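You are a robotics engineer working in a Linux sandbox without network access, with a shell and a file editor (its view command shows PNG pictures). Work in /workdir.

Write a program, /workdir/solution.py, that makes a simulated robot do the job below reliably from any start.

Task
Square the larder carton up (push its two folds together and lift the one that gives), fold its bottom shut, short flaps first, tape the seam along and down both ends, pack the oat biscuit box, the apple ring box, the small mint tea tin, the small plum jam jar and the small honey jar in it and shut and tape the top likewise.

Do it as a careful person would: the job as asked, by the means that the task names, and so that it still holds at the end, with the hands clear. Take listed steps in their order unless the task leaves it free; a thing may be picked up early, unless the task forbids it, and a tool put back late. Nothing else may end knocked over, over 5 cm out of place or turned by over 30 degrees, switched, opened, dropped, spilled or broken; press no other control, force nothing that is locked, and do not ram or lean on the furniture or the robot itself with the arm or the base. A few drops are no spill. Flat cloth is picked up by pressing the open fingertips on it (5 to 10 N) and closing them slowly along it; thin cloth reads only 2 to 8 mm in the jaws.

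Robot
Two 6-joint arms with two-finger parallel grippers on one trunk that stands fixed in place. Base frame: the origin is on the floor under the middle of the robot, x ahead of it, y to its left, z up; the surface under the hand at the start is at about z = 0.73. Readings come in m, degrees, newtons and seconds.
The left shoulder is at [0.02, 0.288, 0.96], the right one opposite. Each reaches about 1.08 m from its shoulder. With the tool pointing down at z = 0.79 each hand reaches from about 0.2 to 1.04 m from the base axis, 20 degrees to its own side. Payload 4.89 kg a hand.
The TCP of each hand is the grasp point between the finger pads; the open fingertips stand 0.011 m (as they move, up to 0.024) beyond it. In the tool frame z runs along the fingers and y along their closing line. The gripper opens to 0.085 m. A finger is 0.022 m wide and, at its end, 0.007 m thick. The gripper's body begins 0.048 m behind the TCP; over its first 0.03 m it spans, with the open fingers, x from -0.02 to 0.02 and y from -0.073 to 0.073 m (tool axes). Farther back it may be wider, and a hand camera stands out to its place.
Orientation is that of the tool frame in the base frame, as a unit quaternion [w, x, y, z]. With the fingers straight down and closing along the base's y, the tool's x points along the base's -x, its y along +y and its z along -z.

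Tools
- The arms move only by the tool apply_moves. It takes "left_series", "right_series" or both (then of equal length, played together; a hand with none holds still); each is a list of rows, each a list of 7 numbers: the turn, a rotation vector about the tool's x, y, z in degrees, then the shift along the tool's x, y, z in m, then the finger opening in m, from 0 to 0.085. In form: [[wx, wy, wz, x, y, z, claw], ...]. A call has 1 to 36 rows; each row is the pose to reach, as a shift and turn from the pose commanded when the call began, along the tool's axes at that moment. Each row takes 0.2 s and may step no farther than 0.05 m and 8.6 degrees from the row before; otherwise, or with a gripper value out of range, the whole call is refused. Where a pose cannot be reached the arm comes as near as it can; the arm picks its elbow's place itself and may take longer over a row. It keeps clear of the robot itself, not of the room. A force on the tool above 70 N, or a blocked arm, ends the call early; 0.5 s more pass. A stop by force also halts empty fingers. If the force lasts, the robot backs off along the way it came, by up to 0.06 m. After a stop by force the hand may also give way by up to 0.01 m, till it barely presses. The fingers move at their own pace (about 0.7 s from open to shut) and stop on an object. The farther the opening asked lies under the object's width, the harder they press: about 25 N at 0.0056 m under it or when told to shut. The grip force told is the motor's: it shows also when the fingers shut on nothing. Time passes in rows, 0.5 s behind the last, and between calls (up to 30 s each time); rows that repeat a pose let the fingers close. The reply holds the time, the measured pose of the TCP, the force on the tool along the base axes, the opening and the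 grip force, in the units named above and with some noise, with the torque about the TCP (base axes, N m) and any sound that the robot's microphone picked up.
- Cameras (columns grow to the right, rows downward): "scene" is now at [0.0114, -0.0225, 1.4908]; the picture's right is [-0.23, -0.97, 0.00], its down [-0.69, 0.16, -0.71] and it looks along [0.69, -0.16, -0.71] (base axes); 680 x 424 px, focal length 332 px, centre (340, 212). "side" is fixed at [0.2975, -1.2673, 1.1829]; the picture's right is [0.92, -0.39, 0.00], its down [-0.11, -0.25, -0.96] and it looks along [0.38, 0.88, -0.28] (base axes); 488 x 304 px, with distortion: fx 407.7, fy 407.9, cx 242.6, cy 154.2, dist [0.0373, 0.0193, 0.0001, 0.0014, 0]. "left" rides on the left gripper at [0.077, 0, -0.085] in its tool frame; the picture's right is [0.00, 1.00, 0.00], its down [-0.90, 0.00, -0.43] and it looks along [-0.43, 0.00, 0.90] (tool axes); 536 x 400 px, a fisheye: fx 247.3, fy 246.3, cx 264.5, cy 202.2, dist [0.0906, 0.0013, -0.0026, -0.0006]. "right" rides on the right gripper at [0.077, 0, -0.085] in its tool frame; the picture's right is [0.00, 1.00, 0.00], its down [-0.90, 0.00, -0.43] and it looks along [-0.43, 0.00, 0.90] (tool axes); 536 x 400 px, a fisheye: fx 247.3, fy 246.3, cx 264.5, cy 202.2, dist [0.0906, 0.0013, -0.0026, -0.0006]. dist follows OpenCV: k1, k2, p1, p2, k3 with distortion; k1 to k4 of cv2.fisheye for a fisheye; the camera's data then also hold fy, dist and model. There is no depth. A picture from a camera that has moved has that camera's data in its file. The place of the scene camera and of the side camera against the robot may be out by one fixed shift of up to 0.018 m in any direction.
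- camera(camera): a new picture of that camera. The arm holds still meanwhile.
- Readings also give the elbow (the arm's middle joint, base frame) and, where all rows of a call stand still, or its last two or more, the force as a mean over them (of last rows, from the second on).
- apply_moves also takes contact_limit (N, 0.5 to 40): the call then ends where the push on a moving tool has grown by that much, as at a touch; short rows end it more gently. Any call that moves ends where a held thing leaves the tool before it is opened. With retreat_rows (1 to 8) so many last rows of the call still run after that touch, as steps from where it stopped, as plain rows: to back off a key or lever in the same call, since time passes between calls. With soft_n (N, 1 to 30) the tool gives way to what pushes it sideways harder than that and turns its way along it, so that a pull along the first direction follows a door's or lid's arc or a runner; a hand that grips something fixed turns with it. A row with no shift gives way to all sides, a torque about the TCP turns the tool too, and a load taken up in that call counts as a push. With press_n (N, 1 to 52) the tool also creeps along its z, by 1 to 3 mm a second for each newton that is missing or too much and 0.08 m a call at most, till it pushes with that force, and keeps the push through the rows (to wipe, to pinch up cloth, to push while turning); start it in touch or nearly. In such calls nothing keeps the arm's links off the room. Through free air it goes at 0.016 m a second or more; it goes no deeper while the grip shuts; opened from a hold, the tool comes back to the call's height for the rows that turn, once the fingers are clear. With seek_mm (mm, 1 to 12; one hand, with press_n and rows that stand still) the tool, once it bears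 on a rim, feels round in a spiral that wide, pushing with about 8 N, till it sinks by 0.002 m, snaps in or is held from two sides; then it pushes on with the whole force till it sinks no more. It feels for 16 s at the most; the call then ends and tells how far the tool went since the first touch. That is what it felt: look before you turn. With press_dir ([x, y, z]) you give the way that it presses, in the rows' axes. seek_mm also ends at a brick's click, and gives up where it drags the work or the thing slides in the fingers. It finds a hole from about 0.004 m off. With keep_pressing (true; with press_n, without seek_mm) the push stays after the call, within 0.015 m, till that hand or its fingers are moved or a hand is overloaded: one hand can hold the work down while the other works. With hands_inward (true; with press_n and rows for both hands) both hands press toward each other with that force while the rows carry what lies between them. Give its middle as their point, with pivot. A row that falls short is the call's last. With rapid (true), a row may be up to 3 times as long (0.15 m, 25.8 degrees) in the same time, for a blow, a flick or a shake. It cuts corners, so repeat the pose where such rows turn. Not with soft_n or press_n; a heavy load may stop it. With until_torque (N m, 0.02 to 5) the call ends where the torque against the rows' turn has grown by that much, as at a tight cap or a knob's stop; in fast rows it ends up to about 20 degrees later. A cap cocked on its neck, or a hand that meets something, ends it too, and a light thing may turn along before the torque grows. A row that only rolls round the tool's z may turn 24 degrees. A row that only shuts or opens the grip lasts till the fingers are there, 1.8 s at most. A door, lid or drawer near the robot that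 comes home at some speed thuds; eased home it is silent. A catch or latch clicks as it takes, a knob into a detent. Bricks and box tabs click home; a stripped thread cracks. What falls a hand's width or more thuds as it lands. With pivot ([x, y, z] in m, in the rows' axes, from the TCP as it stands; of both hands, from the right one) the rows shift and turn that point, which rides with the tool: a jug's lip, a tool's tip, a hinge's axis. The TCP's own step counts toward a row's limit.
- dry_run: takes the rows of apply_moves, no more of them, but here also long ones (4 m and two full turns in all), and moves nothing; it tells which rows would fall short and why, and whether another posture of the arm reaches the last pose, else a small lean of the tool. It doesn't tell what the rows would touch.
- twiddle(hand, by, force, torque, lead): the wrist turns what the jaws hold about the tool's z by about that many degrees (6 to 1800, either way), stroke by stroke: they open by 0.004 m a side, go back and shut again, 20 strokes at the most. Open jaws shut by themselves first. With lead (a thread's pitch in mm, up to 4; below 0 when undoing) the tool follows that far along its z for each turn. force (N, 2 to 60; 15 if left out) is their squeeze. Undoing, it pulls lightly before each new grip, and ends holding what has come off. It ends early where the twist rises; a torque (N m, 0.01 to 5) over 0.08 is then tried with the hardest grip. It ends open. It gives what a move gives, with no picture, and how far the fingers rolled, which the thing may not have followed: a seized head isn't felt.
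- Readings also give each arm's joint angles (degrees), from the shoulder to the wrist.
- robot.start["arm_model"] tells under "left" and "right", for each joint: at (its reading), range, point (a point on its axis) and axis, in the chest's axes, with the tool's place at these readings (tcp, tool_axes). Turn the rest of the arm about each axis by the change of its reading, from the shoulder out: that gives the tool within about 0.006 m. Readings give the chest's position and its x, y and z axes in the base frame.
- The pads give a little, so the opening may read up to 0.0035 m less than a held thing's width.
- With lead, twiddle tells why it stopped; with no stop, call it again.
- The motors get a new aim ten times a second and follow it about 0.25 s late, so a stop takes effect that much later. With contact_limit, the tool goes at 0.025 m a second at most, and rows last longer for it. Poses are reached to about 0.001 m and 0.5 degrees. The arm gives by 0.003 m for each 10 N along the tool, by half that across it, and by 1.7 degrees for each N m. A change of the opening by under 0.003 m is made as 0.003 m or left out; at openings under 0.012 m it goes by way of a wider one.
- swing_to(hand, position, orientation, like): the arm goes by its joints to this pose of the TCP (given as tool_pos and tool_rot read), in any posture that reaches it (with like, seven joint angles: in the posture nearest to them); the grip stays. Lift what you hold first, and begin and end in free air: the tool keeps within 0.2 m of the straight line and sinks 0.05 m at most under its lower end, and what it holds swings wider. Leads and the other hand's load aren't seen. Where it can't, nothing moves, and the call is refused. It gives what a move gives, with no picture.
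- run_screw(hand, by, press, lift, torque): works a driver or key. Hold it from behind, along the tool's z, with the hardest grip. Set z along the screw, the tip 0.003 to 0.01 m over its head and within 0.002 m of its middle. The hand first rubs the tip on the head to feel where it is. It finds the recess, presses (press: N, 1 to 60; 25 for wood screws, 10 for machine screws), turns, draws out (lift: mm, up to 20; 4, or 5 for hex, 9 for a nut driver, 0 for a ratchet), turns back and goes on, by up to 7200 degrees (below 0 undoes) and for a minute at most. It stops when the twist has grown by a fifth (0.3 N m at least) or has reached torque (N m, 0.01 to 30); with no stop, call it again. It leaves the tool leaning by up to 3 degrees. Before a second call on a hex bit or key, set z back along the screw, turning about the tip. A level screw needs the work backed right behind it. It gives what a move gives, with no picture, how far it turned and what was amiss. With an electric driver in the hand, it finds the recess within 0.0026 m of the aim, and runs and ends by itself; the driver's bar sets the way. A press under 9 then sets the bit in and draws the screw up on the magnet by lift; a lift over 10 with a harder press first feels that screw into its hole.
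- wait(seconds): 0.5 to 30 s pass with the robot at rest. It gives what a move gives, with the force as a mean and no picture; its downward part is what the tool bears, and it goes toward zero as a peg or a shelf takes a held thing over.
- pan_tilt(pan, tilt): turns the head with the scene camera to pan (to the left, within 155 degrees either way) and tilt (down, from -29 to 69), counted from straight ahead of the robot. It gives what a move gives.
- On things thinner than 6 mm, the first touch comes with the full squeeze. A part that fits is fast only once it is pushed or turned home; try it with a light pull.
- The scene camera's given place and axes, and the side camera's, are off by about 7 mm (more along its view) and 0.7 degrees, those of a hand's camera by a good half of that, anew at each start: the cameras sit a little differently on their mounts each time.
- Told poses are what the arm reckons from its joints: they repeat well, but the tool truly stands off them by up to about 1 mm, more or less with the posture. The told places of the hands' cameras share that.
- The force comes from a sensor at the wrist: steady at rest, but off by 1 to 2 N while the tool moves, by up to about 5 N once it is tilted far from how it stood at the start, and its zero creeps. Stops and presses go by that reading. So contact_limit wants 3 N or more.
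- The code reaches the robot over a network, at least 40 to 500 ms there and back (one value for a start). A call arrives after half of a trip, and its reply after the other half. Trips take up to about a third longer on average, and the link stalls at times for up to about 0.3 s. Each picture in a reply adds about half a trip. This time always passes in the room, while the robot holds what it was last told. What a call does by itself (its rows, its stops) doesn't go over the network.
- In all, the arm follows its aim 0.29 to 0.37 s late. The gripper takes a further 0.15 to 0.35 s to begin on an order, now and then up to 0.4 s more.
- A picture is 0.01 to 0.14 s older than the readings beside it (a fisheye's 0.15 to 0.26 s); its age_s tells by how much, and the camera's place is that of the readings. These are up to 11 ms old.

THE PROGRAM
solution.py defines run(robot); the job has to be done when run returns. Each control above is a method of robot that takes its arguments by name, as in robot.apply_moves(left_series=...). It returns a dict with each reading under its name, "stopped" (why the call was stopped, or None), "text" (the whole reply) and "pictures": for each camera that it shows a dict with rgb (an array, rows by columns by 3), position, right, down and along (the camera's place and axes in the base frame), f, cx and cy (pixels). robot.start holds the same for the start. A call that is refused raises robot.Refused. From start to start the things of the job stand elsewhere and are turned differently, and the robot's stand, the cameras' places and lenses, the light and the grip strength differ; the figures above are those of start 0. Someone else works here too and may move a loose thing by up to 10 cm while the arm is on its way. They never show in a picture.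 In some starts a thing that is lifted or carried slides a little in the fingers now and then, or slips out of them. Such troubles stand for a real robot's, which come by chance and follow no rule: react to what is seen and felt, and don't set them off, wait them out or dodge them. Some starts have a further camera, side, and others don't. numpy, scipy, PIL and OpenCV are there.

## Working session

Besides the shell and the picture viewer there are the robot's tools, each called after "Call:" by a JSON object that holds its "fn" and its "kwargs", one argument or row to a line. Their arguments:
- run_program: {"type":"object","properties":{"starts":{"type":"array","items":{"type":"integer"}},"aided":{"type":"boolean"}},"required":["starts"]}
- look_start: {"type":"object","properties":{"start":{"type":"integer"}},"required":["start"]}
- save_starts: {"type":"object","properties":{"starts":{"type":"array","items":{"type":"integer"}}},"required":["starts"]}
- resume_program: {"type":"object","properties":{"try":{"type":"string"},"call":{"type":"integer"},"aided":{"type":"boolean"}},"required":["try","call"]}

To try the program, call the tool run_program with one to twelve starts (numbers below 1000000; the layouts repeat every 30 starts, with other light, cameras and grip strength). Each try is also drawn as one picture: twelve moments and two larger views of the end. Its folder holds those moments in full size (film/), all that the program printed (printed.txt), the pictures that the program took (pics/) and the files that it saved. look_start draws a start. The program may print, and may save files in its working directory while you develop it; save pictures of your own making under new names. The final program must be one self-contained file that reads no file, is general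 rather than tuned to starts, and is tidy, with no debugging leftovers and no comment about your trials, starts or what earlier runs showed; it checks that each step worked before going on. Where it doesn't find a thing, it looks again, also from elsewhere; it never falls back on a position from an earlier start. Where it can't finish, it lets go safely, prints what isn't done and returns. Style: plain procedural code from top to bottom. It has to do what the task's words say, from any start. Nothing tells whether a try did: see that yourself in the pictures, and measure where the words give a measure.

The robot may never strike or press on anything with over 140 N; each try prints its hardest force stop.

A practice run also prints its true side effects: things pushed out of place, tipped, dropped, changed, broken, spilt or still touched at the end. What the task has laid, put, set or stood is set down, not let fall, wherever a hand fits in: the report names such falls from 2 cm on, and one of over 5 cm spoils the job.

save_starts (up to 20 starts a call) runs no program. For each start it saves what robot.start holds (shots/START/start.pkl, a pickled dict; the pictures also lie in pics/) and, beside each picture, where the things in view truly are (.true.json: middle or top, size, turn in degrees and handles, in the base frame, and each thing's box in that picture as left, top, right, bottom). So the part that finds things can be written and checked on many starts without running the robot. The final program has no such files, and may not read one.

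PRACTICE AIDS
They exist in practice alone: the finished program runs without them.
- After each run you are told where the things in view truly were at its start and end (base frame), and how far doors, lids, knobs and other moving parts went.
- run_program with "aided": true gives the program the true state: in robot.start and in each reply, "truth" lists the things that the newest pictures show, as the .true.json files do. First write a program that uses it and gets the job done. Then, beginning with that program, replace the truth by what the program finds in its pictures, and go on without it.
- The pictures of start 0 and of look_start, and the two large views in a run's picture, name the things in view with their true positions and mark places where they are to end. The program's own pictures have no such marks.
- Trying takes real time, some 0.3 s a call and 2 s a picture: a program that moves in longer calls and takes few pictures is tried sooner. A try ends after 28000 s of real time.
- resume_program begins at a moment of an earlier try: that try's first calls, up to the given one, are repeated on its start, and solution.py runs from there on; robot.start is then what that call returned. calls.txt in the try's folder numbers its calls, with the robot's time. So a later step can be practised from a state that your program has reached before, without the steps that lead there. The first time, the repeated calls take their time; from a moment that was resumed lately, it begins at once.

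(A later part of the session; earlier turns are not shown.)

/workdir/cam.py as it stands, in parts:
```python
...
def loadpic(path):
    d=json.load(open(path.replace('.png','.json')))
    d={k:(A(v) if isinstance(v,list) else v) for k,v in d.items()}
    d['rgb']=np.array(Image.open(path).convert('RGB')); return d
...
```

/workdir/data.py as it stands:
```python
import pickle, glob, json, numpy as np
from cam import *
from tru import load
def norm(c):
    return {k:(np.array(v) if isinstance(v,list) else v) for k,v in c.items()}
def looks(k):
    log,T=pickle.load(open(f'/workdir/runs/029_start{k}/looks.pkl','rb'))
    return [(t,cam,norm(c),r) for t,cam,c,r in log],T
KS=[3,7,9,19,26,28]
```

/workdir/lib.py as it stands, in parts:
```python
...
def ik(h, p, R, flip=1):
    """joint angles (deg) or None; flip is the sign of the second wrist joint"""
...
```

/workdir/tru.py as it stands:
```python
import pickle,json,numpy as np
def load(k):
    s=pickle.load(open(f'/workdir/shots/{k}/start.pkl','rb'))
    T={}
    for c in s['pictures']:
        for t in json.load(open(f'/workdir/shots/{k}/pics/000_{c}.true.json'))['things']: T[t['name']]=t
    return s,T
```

View /tmp/v.png

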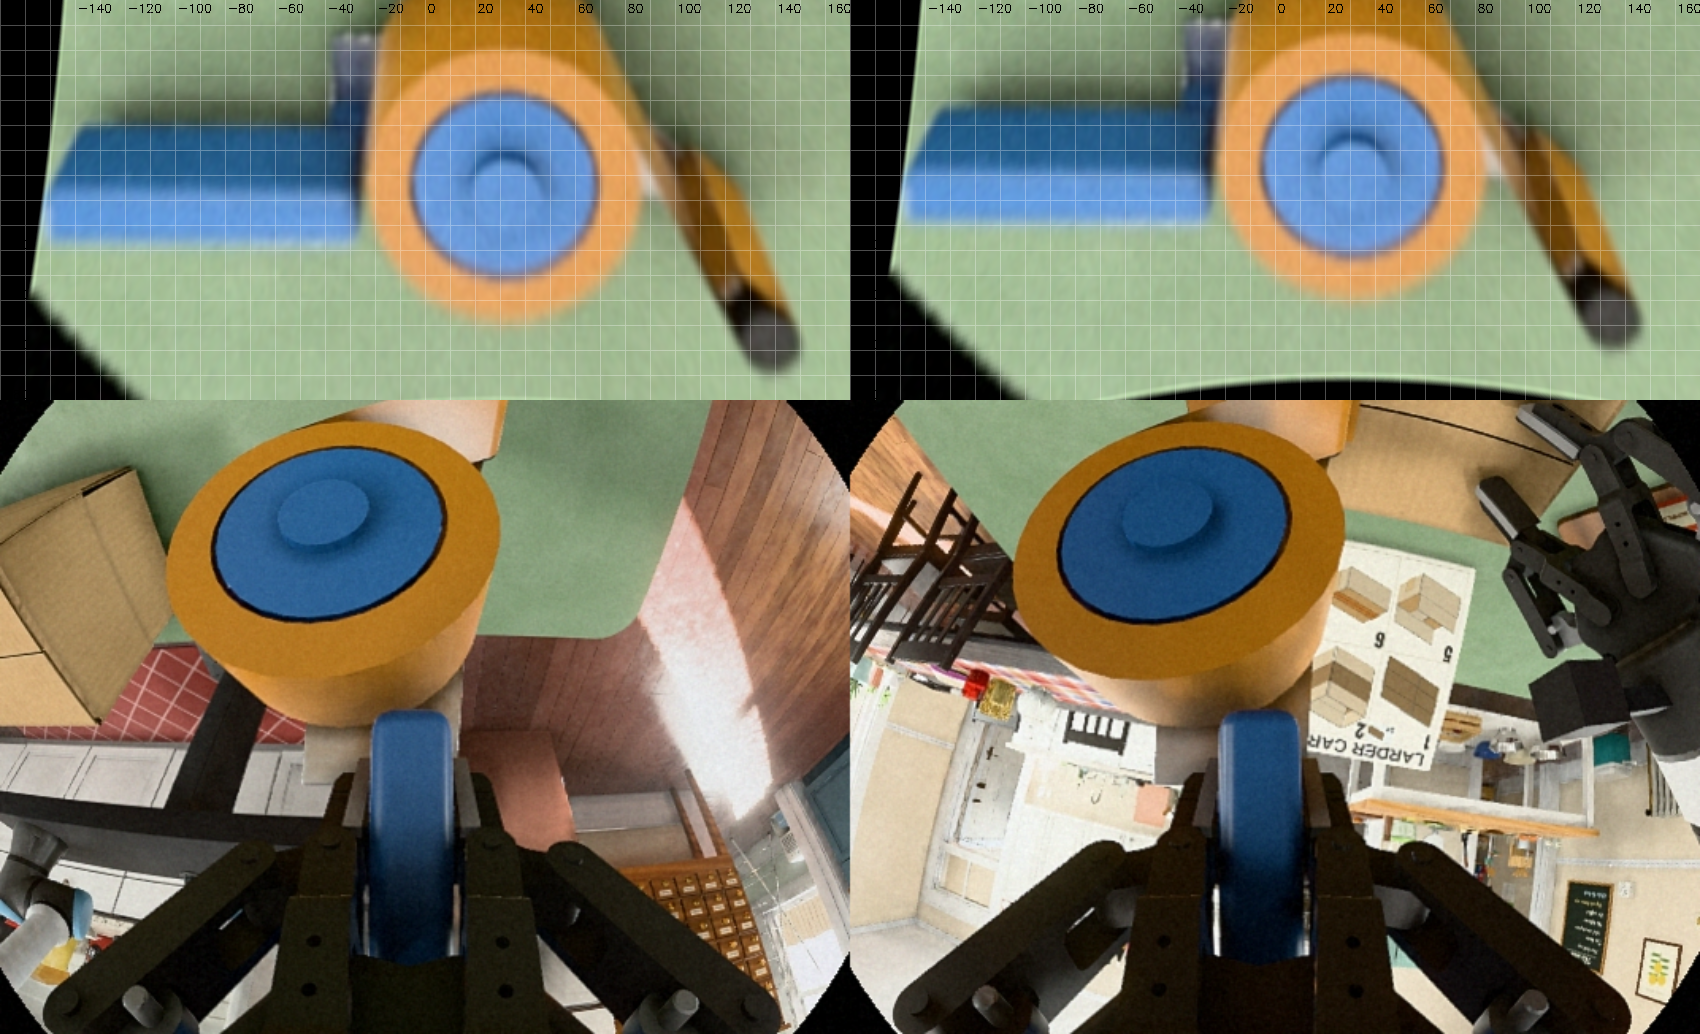

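```bash
cd /workdir && mkdir -p src && cat > src/a_base.py <<'EOF'
"""Square a flat carton up, shut and tape its bottom, pack five groceries, shut and tape its top.

Lengths are in metres and angles in degrees. A pose on the table is (x, y, yaw). The carton's
own x runs along its seam, away from the left arm. A hand's aim is (position, axes, opening).
"""
import cv2
import numpy as np
from scipy.optimize import minimize
from scipy.spatial.transform import Rotation

A = np.array
X, Y, UP = np.eye(3)
TABLE = 0.73
CLEAR = 1.07
OPEN = 0.085
BASE = {'left': A([0.06, 0.42, 0.96]), 'right': A([0.06, -0.42, 0.96])}
JOINT_RANGE = A([[-165, 165], [-90, 107], [18, 159], [-61, 268], [15, 165], [-172, 172]])
CAMERA_IN_TOOL = A([0.077, 0, -0.085])

# The carton: inner half sizes, flaps, and the creases' distances from the middle of the walls.
HALF_X, HALF_Y, FLAP, CARD = 0.11, 0.075, 0.075, 0.0034
SHORT_CREASE, LONG_CREASE = 0.0465, 0.0505
MIDDLE = {'bottom': 0.8557, 'top': 0.784}
FLOOR = TABLE + 2 * CARD
WORK_YAW = -45

# The tape gun as it lies: x from handle to nose, z up from its middle.
GUN_MIDDLE = 0.029
GUN_GRIP = A([-0.053, -0.017, -0.002])
GUN_NOSE = A([0.153, -0.051, -0.029])
ROLLER = A([0.142, -0.051, -0.001])
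ROLLER_RADIUS = 0.012
GUN_SLANT = 42

# The goods: length, width, height, whether round, and their places in the carton (x, side).
GOODS = {
    'oat biscuit box': (0.095, 0.05, 0.042, False, -0.049, -1),
    'apple ring box': (0.085, 0.045, 0.05, False, 0.054, -1),
    'mint tea tin': (0.051, 0.051, 0.068, False, 0.0, 1),
    'plum jam jar': (0.052, 0.052, 0.062, True, -0.064, 1),
    'honey jar': (0.052, 0.052, 0.062, True, 0.064, 1),
}

STATE = {}


class Failed(Exception):
    """A step did not work."""


# ---------------------------------------------------------------- geometry

def unit(v):
    return A(v, float) / np.linalg.norm(v)


def level(v):
    return unit([v[0], v[1], 0])


def cos(angle):
    return np.cos(np.radians(angle))


def sin(angle):
    return np.sin(np.radians(angle))


def rot(axis, angle):
    return Rotation.from_rotvec(unit(axis) * angle, degrees=True).as_matrix()


def turn_between(first, second):
    return Rotation.from_matrix(first.T @ second).as_rotvec(degrees=True)


def frame(fingers, camera):
    """Tool axes with the fingers along one direction and the camera toward another."""
    z = unit(fingers)
    x = unit(camera - z * np.dot(camera, z))
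    return np.column_stack([x, np.cross(z, x), z])


def placed(points, pose, height=TABLE):
    return A(points, float) @ rot(UP, pose[2]).T + [pose[0], pose[1], height]


def axes_of(pose):
    return rot(UP, pose[2]).T[:2]


def tip_at(point, axes, opening=0.0, across=(0, 0)):
    """The aim that brings the fingertips, or a point across their end, to this point."""
    beyond = np.sqrt(0.05715 ** 2 - (opening / 2 - 0.0062) ** 2) - 0.0333
    return point - axes @ [*across, beyond], axes, opening


def shifted(aim, shift):
    return aim[0] + shift, aim[1], aim[2]


def joints_for(hand, position, axes):
    """The six joint angles for a tool pose, or None where the arm cannot take it."""
    side = np.sign(BASE[hand][1])
    z = axes[:, 2]
    wrist = position - 0.242 * z - BASE[hand]
    heading = np.degrees(np.arctan2(wrist[1], wrist[0]) + side * np.arcsin(min(1, 0.134 / np.hypot(*wrist[:2]))))
    out, across = rot(UP, heading).T[:2]
    link = np.cross(across, unit(np.dot(z, across) * across - z))
    x, y = np.dot(wrist - 0.1 * link, out), wrist[2] - 0.1 * link[2]
    bend = (x * x + y * y - 0.425 ** 2 - 0.392 ** 2) / (2 * 0.425 * 0.392)
    if abs(bend) > 1:
        return None
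    elbow = np.arccos(bend)
    lift = np.arctan2(x, y) - np.arctan2(0.392 * np.sin(elbow), 0.425 + 0.392 * bend)
    pitch = (lift + elbow - np.arctan2(-link[2], np.dot(link, out)) + 1.33) % (2 * np.pi) - 1.33
    roll = np.arctan2(side * np.dot(np.cross(link, axes[:, 0]), z), -np.dot(link, axes[:, 0]))
    return np.append(-side * heading, np.degrees([lift, elbow, pitch, np.arccos(-side * np.dot(z, across)), roll]))


def pose_for(hand, joints):
    side = np.sign(BASE[hand][1])
    out, across = rot(UP, -side * joints[0]).T[:2]
    lift, forearm = joints[1], joints[1] + joints[2]
    link = cos(forearm - joints[3]) * out - sin(forearm - joints[3]) * UP
    z = -side * cos(joints[4]) * across - sin(joints[4]) * np.cross(link, across)
    arm = (0.425 * sin(lift) + 0.392 * sin(forearm)) * out + (0.425 * cos(lift) + 0.392 * cos(forearm)) * UP
    return BASE[hand] + arm - side * 0.134 * across + 0.1 * link + 0.242 * z, frame(z, rot(-side * z, joints[5]) @ -link)


def reaches(hand, *aims):
    """Whether the arm can go through these aims without a jump of its wrist."""
    before = None
    for aim in aims:
        joints = joints_for(hand, *aim[:2])
        if joints is None or np.any(joints < JOINT_RANGE[:, 0]) or np.any(joints > JOINT_RANGE[:, 1]):
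            return False
        if before is not None and abs(joints[5] - before[5]) > 180:
            return False
        before = joints
    return True


def first_in_reach(hand, choices, aims_for):
    for choice in choices:
        if reaches(hand, *aims_for(choice)):
            return choice
    raise Failed(f'the {hand} hand cannot reach')


# ---------------------------------------------------------------- motion

def read_aim(hand):
    reply = STATE['reply']
    w, x, y, z = reply[hand + '_tool_rot']
    return A(reply[hand + '_tool_pos'], float), Rotation.from_quat([x, y, z, w]).as_matrix(), STATE[hand][2]


def force(hand):
    return A(STATE['reply'][hand + '_contact_force'], float)


def rows_along(way, step, turn):
    rows = [{hand: STATE[hand] for hand in way[0]}]
    for goal in way:
        start = rows[-1]
        turns = {hand: turn_between(start[hand][1], goal[hand][1]) for hand in goal}
        count = max(max(np.linalg.norm(goal[hand][0] - start[hand][0]) / step, np.linalg.norm(turns[hand]) / turn, 1) for hand in goal)
        for share in np.linspace(0, 1, int(np.ceil(count - 1e-6)) + 1)[1:]:
            rows.append({hand: (start[hand][0] + share * (goal[hand][0] - start[hand][0]),
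                                start[hand][1] @ Rotation.from_rotvec(share * turns[hand], degrees=True).as_matrix(),
                                goal[hand][2]) for hand in goal})
    return rows[1:]


def play(way, step=0.04, turn=8.0, hold=0, touch=None):
    """Take one or both hands through a list of {hand: aim}. Tells whether a touch ended it."""
    rows = rows_along(way, step, turn)
    rows += rows[-1:] * hold
    while rows:
        part, rows = rows[:36], rows[36:]
        call = {'contact_limit': touch} if touch else {}
        for hand in part[0]:
            position, axes, _ = STATE[hand]
            call[hand + '_series'] = [[*turn_between(axes, row[hand][1]).tolist(), *(axes.T @ (row[hand][0] - position)).tolist(),
                                       float(row[hand][2])] for row in part]
        STATE['reply'] = STATE['robot'].apply_moves(**call)
        STATE.update(part[-1])
        stop = STATE['reply']['stopped']
        if stop:
            STATE.update({hand: read_aim(hand) for hand in part[0]})
            if 'as much as was asked' in stop:
                return True
            if 'left the tool' not in stop or any(hand in stop for hand in STATE['laden']):
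                raise Failed(stop)
            done = np.argmin([sum(np.linalg.norm(row[hand][0] - STATE[hand][0]) for hand in row) for row in part])
            rows = rows_along(part[done:] + rows, step, turn)
    return False


def move(hand, *aims, **options):
    return play([{hand: aim} for aim in aims], **options)


def nudge(hand, shift, **options):
    return move(hand, shifted(STATE[hand], shift), **options)


def set_jaws(hand, opening):
    move(hand, (*STATE[hand][:2], opening), hold=3)
    return STATE['reply'][hand + '_width']


def raised(hand, aim, height):
    """The aim brought up to a height, and toward the shoulder as far as the reach needs."""
    lift = UP * max(0, height - aim[0][2])
    home = level(BASE[hand] - aim[0])
    return first_in_reach(hand, (shifted(aim, lift + pull * home) for pull in np.arange(0, 0.3, 0.01)), lambda a: [a])


def travel(hand, aim, height=CLEAR, hold=0):
    """Up, across by the joints, and down to the aim."""
    start, end = raised(hand, STATE[hand], height), raised(hand, aim, height)
    first, last = joints_for(hand, *start[:2]), joints_for(hand, *end[:2])
    way = [start]
    for share in np.linspace(0, 1, 120)[1:-1]:
        position, axes = pose_for(hand, first + share * (last - first))
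        if np.linalg.norm(position - way[-1][0]) > 0.034 or np.linalg.norm(turn_between(way[-1][1], axes)) > 6.4:
            way.append((position, axes, aim[2]))
    move(hand, *way, end, aim, step=0.045, turn=8.4, hold=hold)


def park(*hands):
    for hand in hands:
        aim = BASE[hand] * [6, 1.2, 1.15], frame(-UP, -X), OPEN
        if np.linalg.norm(STATE[hand][0] - aim[0]) > 0.01:
            travel(hand, aim)


EOF
cat > src/b_sight.py <<'EOF'
# ---------------------------------------------------------------- sight

def within(values, low, high, soft):
    return np.clip(np.minimum(values - low, high - values) / soft + 0.5, 0, 1).astype(np.float32)


def develop(picture):
    """A picture's camera data and colour layers. Colours count relative to the green table."""
    rgb = np.log(cv2.GaussianBlur(picture['rgb'].astype(np.float32), (0, 0), 0.7) + 4)
    red, blue, light = rgb[..., 0] - rgb[..., 1], rgb[..., 2] - rgb[..., 1], rgb[..., 1]
    green = (red < 0.02) & (red > -0.3) & (blue < -0.12) & (blue > -0.45) & (light > 3.6)
    usual = [np.median(layer[green]) for layer in (red, blue, light)] if green.sum() > 1500 else (-0.12, -0.26, 5.0)
    red, blue, light = red - usual[0], blue - usual[1], light - usual[2]
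    lit = within(light, -1.7, 9, 0.4)
    return {
        'eye': A(picture['position'], float),
        'axes': np.column_stack([picture['right'], picture['down'], picture['along']]),
        'focal': (picture['f'], picture.get('fy', picture['f'])),
        'centre': (picture['cx'], picture['cy']),
        'fisheye': picture['dist'] if picture.get('model') == 'fisheye' else None,
        'table': within(red, -0.2, 0.13, 0.06) * within(blue, -0.2, 0.13, 0.06) * lit,
        'card': within(red, 0.16, 0.65, 0.2) * within(blue, -0.7, 0.07, 0.14) * lit,
        'blue': within(blue - red, 0.6, 9, 0.4) * lit,
        'orange': within(blue, -9, -0.36, 0.2) * within(red, 0.25, 0.9, 0.1) * lit,
        'red': within(red + blue, 0.6, 9, 0.2) * within(light + red, 0.1, 9, 0.2),
        'white': within(blue, 0.08, 0.5, 0.06) * within(light, 0.15, 9, 0.1),
        'bright': (3 * light + 1.5 * red).astype(np.float32),
    }


def remounted(view, error):
    """The view with its camera shifted and turned on its mount."""
    return dict(view, eye=view['eye'] + view['axes'] @ error[:3],
                axes=view['axes'] @ Rotation.from_rotvec(error[3:], degrees=True).as_matrix())


def snap(camera):
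    return remounted(develop(STATE['robot'].camera(camera=camera)['pictures'][camera]), STATE['mount'][camera])


def look(hand, target, height, swivel=35):
    """Bring a hand's camera over a point, as nearly as the arm reaches, and take a picture."""
    out = level(target - BASE[hand])

    def aim(pull):
        eye = target + UP * height - out * pull
        axes = frame(target - eye, rot(UP, -swivel * np.sign(BASE[hand][1])) @ out) @ rot(Y, 10)
        return eye - axes @ CAMERA_IN_TOOL, axes, OPEN
    travel(hand, first_in_reach(hand, map(aim, np.arange(0, 0.5, 0.02)), lambda a: [a]), hold=2)
    return snap(hand)


def pixels(view, points):
    seen = (points - view['eye']).astype(np.float32) @ view['axes'].astype(np.float32)
    if view['fisheye'] is None:
        scale = 1 / np.maximum(seen[..., 2], 1e-3)
    else:
        off = np.hypot(seen[..., 0], seen[..., 1]) + 1e-9
        angle = np.arctan2(off, seen[..., 2])
        scale = angle * np.polyval([*view['fisheye'][::-1], 1], angle * angle) / off
    return [(view['centre'][i] + view['focal'][i] * scale * seen[..., i]).astype(np.float32) for i in (0, 1)]


def sample(view, layer, points):
    """A layer's values where these points appear; nan outside the picture."""
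    columns, rows = pixels(view, points.reshape(-1, points.shape[-2], 3))
    return cv2.remap(view[layer], columns, rows, cv2.INTER_LINEAR, borderValue=np.nan).reshape(points.shape[:-1])


def outline(view, corners, gap, count):
    """Points so many pixels inside and outside the outline that a convex body shows."""
    rays = corners - view['eye']
    ahead = unit(rays.mean(0))
    plan = rays @ frame(ahead, view['axes'][:, 0])[:, :2] / (rays @ ahead)[:, None]
    order = cv2.convexHull(plan.astype(np.float32), returnPoints=False).ravel()
    order = np.append(order, order[0])
    run = np.append(0, np.cumsum(np.linalg.norm(np.diff(plan[order], axis=0), axis=1)))
    at = (np.arange(count) + 0.5) / count * run[-1]
    edge = np.searchsorted(run, at) - 1
    first, second = rays[order[edge]], rays[order[edge + 1]]
    points = first + (second - first) * ((at - run[edge]) / (run[edge + 1] - run[edge]))[:, None]
    outward = np.cross(second, first)
    outward *= (gap / view['focal'][0] * np.linalg.norm(points, axis=1) / np.linalg.norm(outward, axis=1))[:, None]
    return view['eye'] + points - outward, view['eye'] + points + outward


def contrast(view, layer, corners, gap, count=160, shifts=0):
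    inside, outside = (sample(view, layer, rim + shifts) for rim in outline(view, corners, gap, count))
    return np.nan_to_num(np.clip(inside - outside, -0.3, 1)).mean(-1)


def agreement(view, body, pose, gap=3):
    """How well a body, a list of (layer, corners), matches the picture at this pose: up to 1."""
    return np.mean([contrast(view, layer, placed(corners, pose), gap) for layer, corners in body])


def polish(score, start, steps):
    size = len(steps)
    options = {'initial_simplex': np.vstack([np.zeros(size), np.eye(size)]), 'xatol': 0.04, 'adaptive': True}
    best = minimize(lambda v: -score(start + v * A(steps)), np.zeros(size), method='Nelder-Mead', options=options)
    return start + best.x * A(steps)


def search(view, body, guess, span, turn, step):
    """The best pose of a body within span and turn of a guess, and its agreement."""
    pose = A(guess, float)
    size = max(np.hypot(corners[:, 0], corners[:, 1]).max() for _, corners in body)
    pixel = np.linalg.norm(placed(body[0][1], pose).mean(0) - view['eye']) / view['focal'][0]
    for _ in range(2):
        line = np.arange(-span, span + step / 2, step)
        shifts = box(line, line, [0])
        yaws = pose[2] + np.linspace(-turn, turn, 2 * int(np.radians(turn) * size / step / 1.5 + 0.5) + 1)
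        scores = A([sum(contrast(view, layer, placed(corners, [*pose[:2], yaw]), max(1.5, step / pixel), 40, shifts[:, None])
                        for layer, corners in body) for yaw in yaws])
        i, j = np.unravel_index(scores.argmax(), scores.shape)
        pose = np.append(pose[:2] + shifts[j, :2], yaws[i])
        span, turn, step = 2 * step, min(turn, np.degrees(3 * step / size)), step / 2
    pose = polish(lambda p: agreement(view, body, p, 1.5), pose, [0.002, 0.002, np.degrees(0.002 / size)])
    return pose, agreement(view, body, pose)


# ---------------------------------------------------------------- the things' shapes

def box(xs, ys, zs):
    return np.stack(np.meshgrid(xs, ys, zs, indexing='ij'), -1).reshape(-1, 3).astype(float)


def slab(half_x, half_y, *heights):
    return box([-half_x, half_x], [-half_y, half_y], heights)


def disc(x, y, radius, *heights):
    return A([[x + radius * cos(angle), y + radius * sin(angle), z] for angle in range(0, 360, 15) for z in heights])


def lying_carton(angle, shut=False):
    """The carton on a long wall, its short walls raised by this angle; origin under that wall."""
    near, far = LONG_CREASE + FLAP, LONG_CREASE + (CARD if shut else FLAP)
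    half = HALF_X + CARD * sin(angle)
    lower = box([-half, half], [-near, far], [0, CARD])
    return [('card', np.vstack([lower, lower + [2 * HALF_Y * cos(angle), 0, 2 * HALF_Y * sin(angle) + CARD]]))]


def standing_carton(end, short=0, long=0):
    """The carton with that end up, its short and long flaps folded by these angles."""
    middle = MIDDLE[end] - TABLE
    return [('card', np.vstack([
        slab(HALF_X + CARD, HALF_Y + CARD, 0, middle + SHORT_CREASE),
        slab(HALF_X, HALF_Y + CARD, middle + LONG_CREASE),
        slab(HALF_X + CARD * cos(short) - FLAP * sin(short), HALF_Y, middle + SHORT_CREASE + FLAP * cos(short)),
        slab(HALF_X, HALF_Y + CARD * cos(long) - FLAP * sin(long), middle + LONG_CREASE + FLAP * cos(long) + CARD * sin(long))]))]


FLAT_CARTON = [('card', np.vstack([box([-0.11], [-0.1255, 0.1255], [0, CARD]), box([-0.111], [-0.1215, 0.1215], [0.007]),
                                   box([0.04, 0.259], [-0.1255, 0.1255], [0.0125]), box([0.259], [-0.1215, 0.1215], [0.005])]))]
GUN = [('blue', disc(0.036, 0.008, 0.037, 0.055)), ('blue', box([-0.153, -0.032], [-0.028, -0.006], [0.009, 0.049])),
       ('orange', disc(0.036, 0.008, 0.054, 0.005, 0.053))]


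def top_of(name, stand):
    """What shows of one of the goods from above, where it stands this high over the table."""
    length, width, height = GOODS[name][:3]
    top = stand + height
    if name == 'apple ring box':
        return [('red', slab(length / 2, width / 2, top)), ('bright', slab(length / 2 - 0.005, width / 2 - 0.0057, top))]
    if GOODS[name][3]:
        return [('red' if name == 'plum jam jar' else 'bright', disc(0, 0, 0.0235, top))]
    return [('bright', slab(length / 2, width / 2, top))]


def find_goods(view, names, near, span):
    """{name: (pose, height of what it stands on, agreement)}. Each is blotted out once found."""
    view = dict(view, red=view['red'].copy(), bright=view['bright'].copy())
    found = {}
    for name in sorted(names, key=['apple ring box', 'plum jam jar', 'oat biscuit box', 'mint tea tin', 'honey jar'].index):
        length, width, _, is_round = GOODS[name][:4]
        turn = 0 if is_round else 45 if length == width else 90
        pose, _ = search(view, top_of(name, 0.01), [*near[:2], 0], span, turn, 0.004)
        ring = placed(disc(0, 0, length / 2 + 0.012, 0), pose)
        stand = 0 if np.nanmean(sample(view, 'table', ring)) > 0.55 else 0.01
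        pose, score = search(view, top_of(name, stand), pose, 0.008, min(turn, 4), 0.002)
        if score > 0.55:
            found[name] = pose, stand, score
            rim = np.column_stack(pixels(view, outline(view, placed(top_of(name, stand)[0][1], pose), 2, 40)[1]))
            for layer in ('red', 'bright'):
                cv2.fillConvexPoly(view[layer], cv2.convexHull(rim.astype(np.int32)), float('nan'))
    return found


EOF
cat > build.sh <<'EOF'
#!/bin/sh
cat /workdir/src/*.py > /workdir/main.py
EOF
chmod +x build.sh; ./build.sh; cat > /tmp/h.py <<'EOF'
import sys,time; sys.path.insert(0,'/workdir')
from data import *
from main import *
import lib
np.set_printoptions(precision=1,suppress=True,linewidth=170)
for h in BASE:
    q=A([10,40,60,100,70,-120.]); p,R=pose_for(h,q); print(joints_for(h,p,R),lib.ik(h,p,R))
full={'oat biscuit box':'oat biscuit box','apple ring box':'apple ring box','mint tea tin':'small mint tea tin','plum jam jar':'small plum jam jar','honey jar':'small honey jar'}
for k in KS:
    log,T=looks(k); c0=T['larder carton']; tp=np.array([*c0['centre'][:2],c0['yaw']])
    V=[develop(c) for tag,cam,c,r in log[2:5]]; x=np.array([*tp,0,0,0,0,0,0])
    for gap in (8,4,2):
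        x=polish(lambda x:sum(agreement(remounted(v,x[3:]),FLAT_CARTON,x[:3],gap) for v in V),x,np.array([.001,.001,.3,.001,.001,.001,.2,.2,.2])*gap/1.5)
    G=np.mean([T[n]['centre'] for n in full.values()],0)
    for cam in ('right','left'):
        c=[l[2] for l in log if l[:2]==('goods',cam)][0]; v=remounted(develop(c),x[3:]*(cam=='right')); t=time.time()
        F=find_goods(v,GOODS,G+[0.03,-0.03,0],0.2)
        print(k,cam[0],*[f"{(F[n][0][:2]-T[full[n]]['centre'][:2])*1000} {F[n][1]} {F[n][2]:.2f}" if n in F else 'MISS' for n in GOODS],round(time.time()-t,1))
import json
out={}
for k in range(30):
    c=loadpic(f'/workdir/shots/{k}/pics/000_scene.png'); v=develop(c); s,T=load(k)
    p,sc=search(v,FLAT_CARTON,[0.8,-0.2,-80],0.3,80,0.015)
    g,sg=search(v,GUN,[0.85,-0.6,0],0.3,180,0.01)
    tg=T.get('blue tape gun')
    print(k,np.round(p*[1000,1000,1]),round(float(sc),2),np.round(g*[1000,1000,1]),round(float(sg),2),tg and (tg['centre'][:2],tg['yaw']))
    out[k]=(p,g,sg)
pickle.dump(out,open('/workdir/coarse.pkl','wb'))
EOF
python /tmp/h.py 2>&1 | cut -c1-200
```

```text
[  10.   40.   60.  100.   70. -120.] [  10.   40.   60.  100.   70. -120.]
[  10.   40.   60.  100.   70. -120.] [  10.   40.   60.  100.   70. -120.]
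3 r [ 0.2 -1.8] 0.01 1.00 [ 1.  -0.1] 0.01 0.96 [0.2 0.2] 0.01 0.95 [-1.2 -2.1] 0.01 1.00 [ 1.6 -1.9] 0.01 0.96 5.0
3 l [-2.5 -2.6] 0.01 1.00 [-1.9 -3.9] 0.01 0.87 [-0.6 -3.3] 0.01 1.00 [-0.2 -1.9] 0.01 1.00 [-1.1 -1.2] 0.01 0.97 4.8
7 r [ 0.3 -0.1] 0.01 0.99 [ 0.6 -2.2] 0.01 0.56 [ 1.1 -0.6] 0.01 0.97 [ 0.7 -0.4] 0.01 1.00 [ 0.1 -1. ] 0.01 0.83 4.5
7 l [ 2.2 -7.6] 0.01 0.98 [ 1.9 -7.8] 0.01 0.66 [ 0.2 -7.4] 0.01 1.00 [ 0.1 -8.8] 0.01 1.00 [ 1.2 -9.4] 0.01 0.77 4.6
9 r [ 0.3 -0.8] 0.01 1.00 [0.8 0.7] 0.01 0.92 [-1.4  0.6] 0.01 0.99 [-1.9 -1.9] 0.01 1.00 [-0.  -1.6] 0.01 0.99 3.9
9 l [ 1.1 -0.4] 0.01 1.00 [ 2.2 -0.7] 0.01 0.96 [ 0.8 -0.8] 0.01 0.99 [ 2.  -2.8] 0.01 1.00 [ 2.2 -1.5] 0.01 0.99 4.5
19 r [-0.8  0.3] 0.01 1.00 [-0.5 -1.8] 0.01 0.91 [1.2 0.1] 0.01 0.92 [-0.9  1.3] 0.01 1.00 [-1.4  0.2] 0.01 0.91 4.3
19 l [-1.6 -3. ] 0.01 1.00 [-1.9 -2.3] 0.01 0.85 [-4.2 -2.8] 0.01 0.98 [-5.4 -5.1] 0.01 1.00 [-3.2 -6.3] 0.01 0.95 4.3
26 r [ 0.1 -0.7] 0.01 1.00 [-1.3 -0.3] 0.01 0.98 [-0.8 -2. ] 0.01 0.99 [ 1.4 -1.8] 0.01 1.00 [1.7 0.3] 0.01 0.95 4.2
26 l [-0.1  2.7] 0.01 0.99 [-1.1  7.6] 0.01 0.97 [-5.7  2.8] 0.01 0.94 [-4.2 -0.9] 0.01 1.00 [-0.4 -0.8] 0.01 0.97 4.3
28 r [-1.1 -1.2] 0.01 1.00 [-0.5 -1.4] 0.01 0.96 [ 0.7 -0.8] 0.01 0.96 [0.2 0.9] 0.01 1.00 [-1.1  0.4] 0.01 0.93 4.8
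28 l [0.5 0.4] 0.01 1.00 [ 0.  -0.8] 0.01 0.94 [ 2.  -0.4] 0.01 0.96 [2.  1.2] 0.01 1.00 [0.8 1.1] 0.01 0.88 5.0
0 [ 718. -257.  -80.] 0.95 [ 745. -716.   11.] 0.88 None
1 [ 810. -206. -104.] 0.84 [ 879. -549.   -5.] 0.75 None
2 [ 772. -191.  -85.] 0.93 [ 835. -575.    7.] 0.87 None
3 [ 876. -159. -101.] 0.83 [ 862. -535.  -16.] 0.77 None
4 [ 654. -146. -100.] 0.98 [ 647. -605.   -9.] 0.84 None
5 [ 781. -224.  -90.] 0.99 [ 815. -617.    1.] 0.85 None
6 [ 744. -154.  -89.] 1.0 [ 787. -553.    1.] 0.89 None
7 [ 855. -325.  -95.] 0.76 [ 945. -694.   -5.] 0.77 None
8 [ 824. -170. -109.] 0.99 [ 806. -563.    6.] 0.89 None
9 [ 729. -108.  -58.] 0.97 [ 732. -539.   -0.] 0.86 None
10 [ 827. -204.  -72.] 0.94 [ 812. -636.   -3.] 0.47 None
11 [ 793. -253.  -95.] 0.99 [ 773. -660.   -4.] 0.87 ([0.756, -0.663], -6.0)
12 [ 738. -301.  -89.] 1.0 [ 779. -700.    1.] 0.87 None
13 [ 786. -184.  -99.] 0.98 [ 811. -593.    0.] 0.83 None
14 [ 800. -266.  -92.] 0.98 [ 833. -707.   -2.] 0.86 None
15 [ 760. -140.  -68.] 0.93 [ 806. -588.    2.] 0.86 None
16 [ 751. -127.  -90.] 0.94 [ 791. -518.    0.] 0.63 None
17 [ 841. -167.  -90.] 0.99 [ 876. -560.   -0.] 0.83 None
18 [ 794. -224.  -60.] 0.96 [ 762. -588.    8.] 0.83 None
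19 [ 714. -217.  -65.] 0.93 [ 757. -591.    2.] 0.88 ([0.757, -0.596], 1.0)
20 [ 816. -276.  -68.] 1.0 [ 861. -639.  -22.] 0.8 None
21 [ 852. -137.  -98.] 0.99 [ 897. -496.  -19.] 0.78 None
22 [ 820. -207.  -91.] 0.99 [ 895. -624.   -7.] 0.85 None
23 [796.  -4. -97.] 0.99 [ 824. -481.    6.] 0.88 None
24 [ 778. -291.  -89.] 0.98 [ 816. -680.   -1.] 0.85 None
25 [ 696. -214.  -85.] 0.99 [ 709. -641.    0.] 0.88 None
26 [ 877. -328.  -91.] 0.72 [ 958. -728.  -14.] 0.57 None
27 [ 771. -205.  -82.] 0.92 [ 813. -586.   -1.] 0.83 None
28 [ 702. -166.  -29.] 0.98 [1044. -450.   61.] 0.73 None
29 [ 845. -185. -109.] 0.85 [ 834. -585.  -15.] 0.82 None
```

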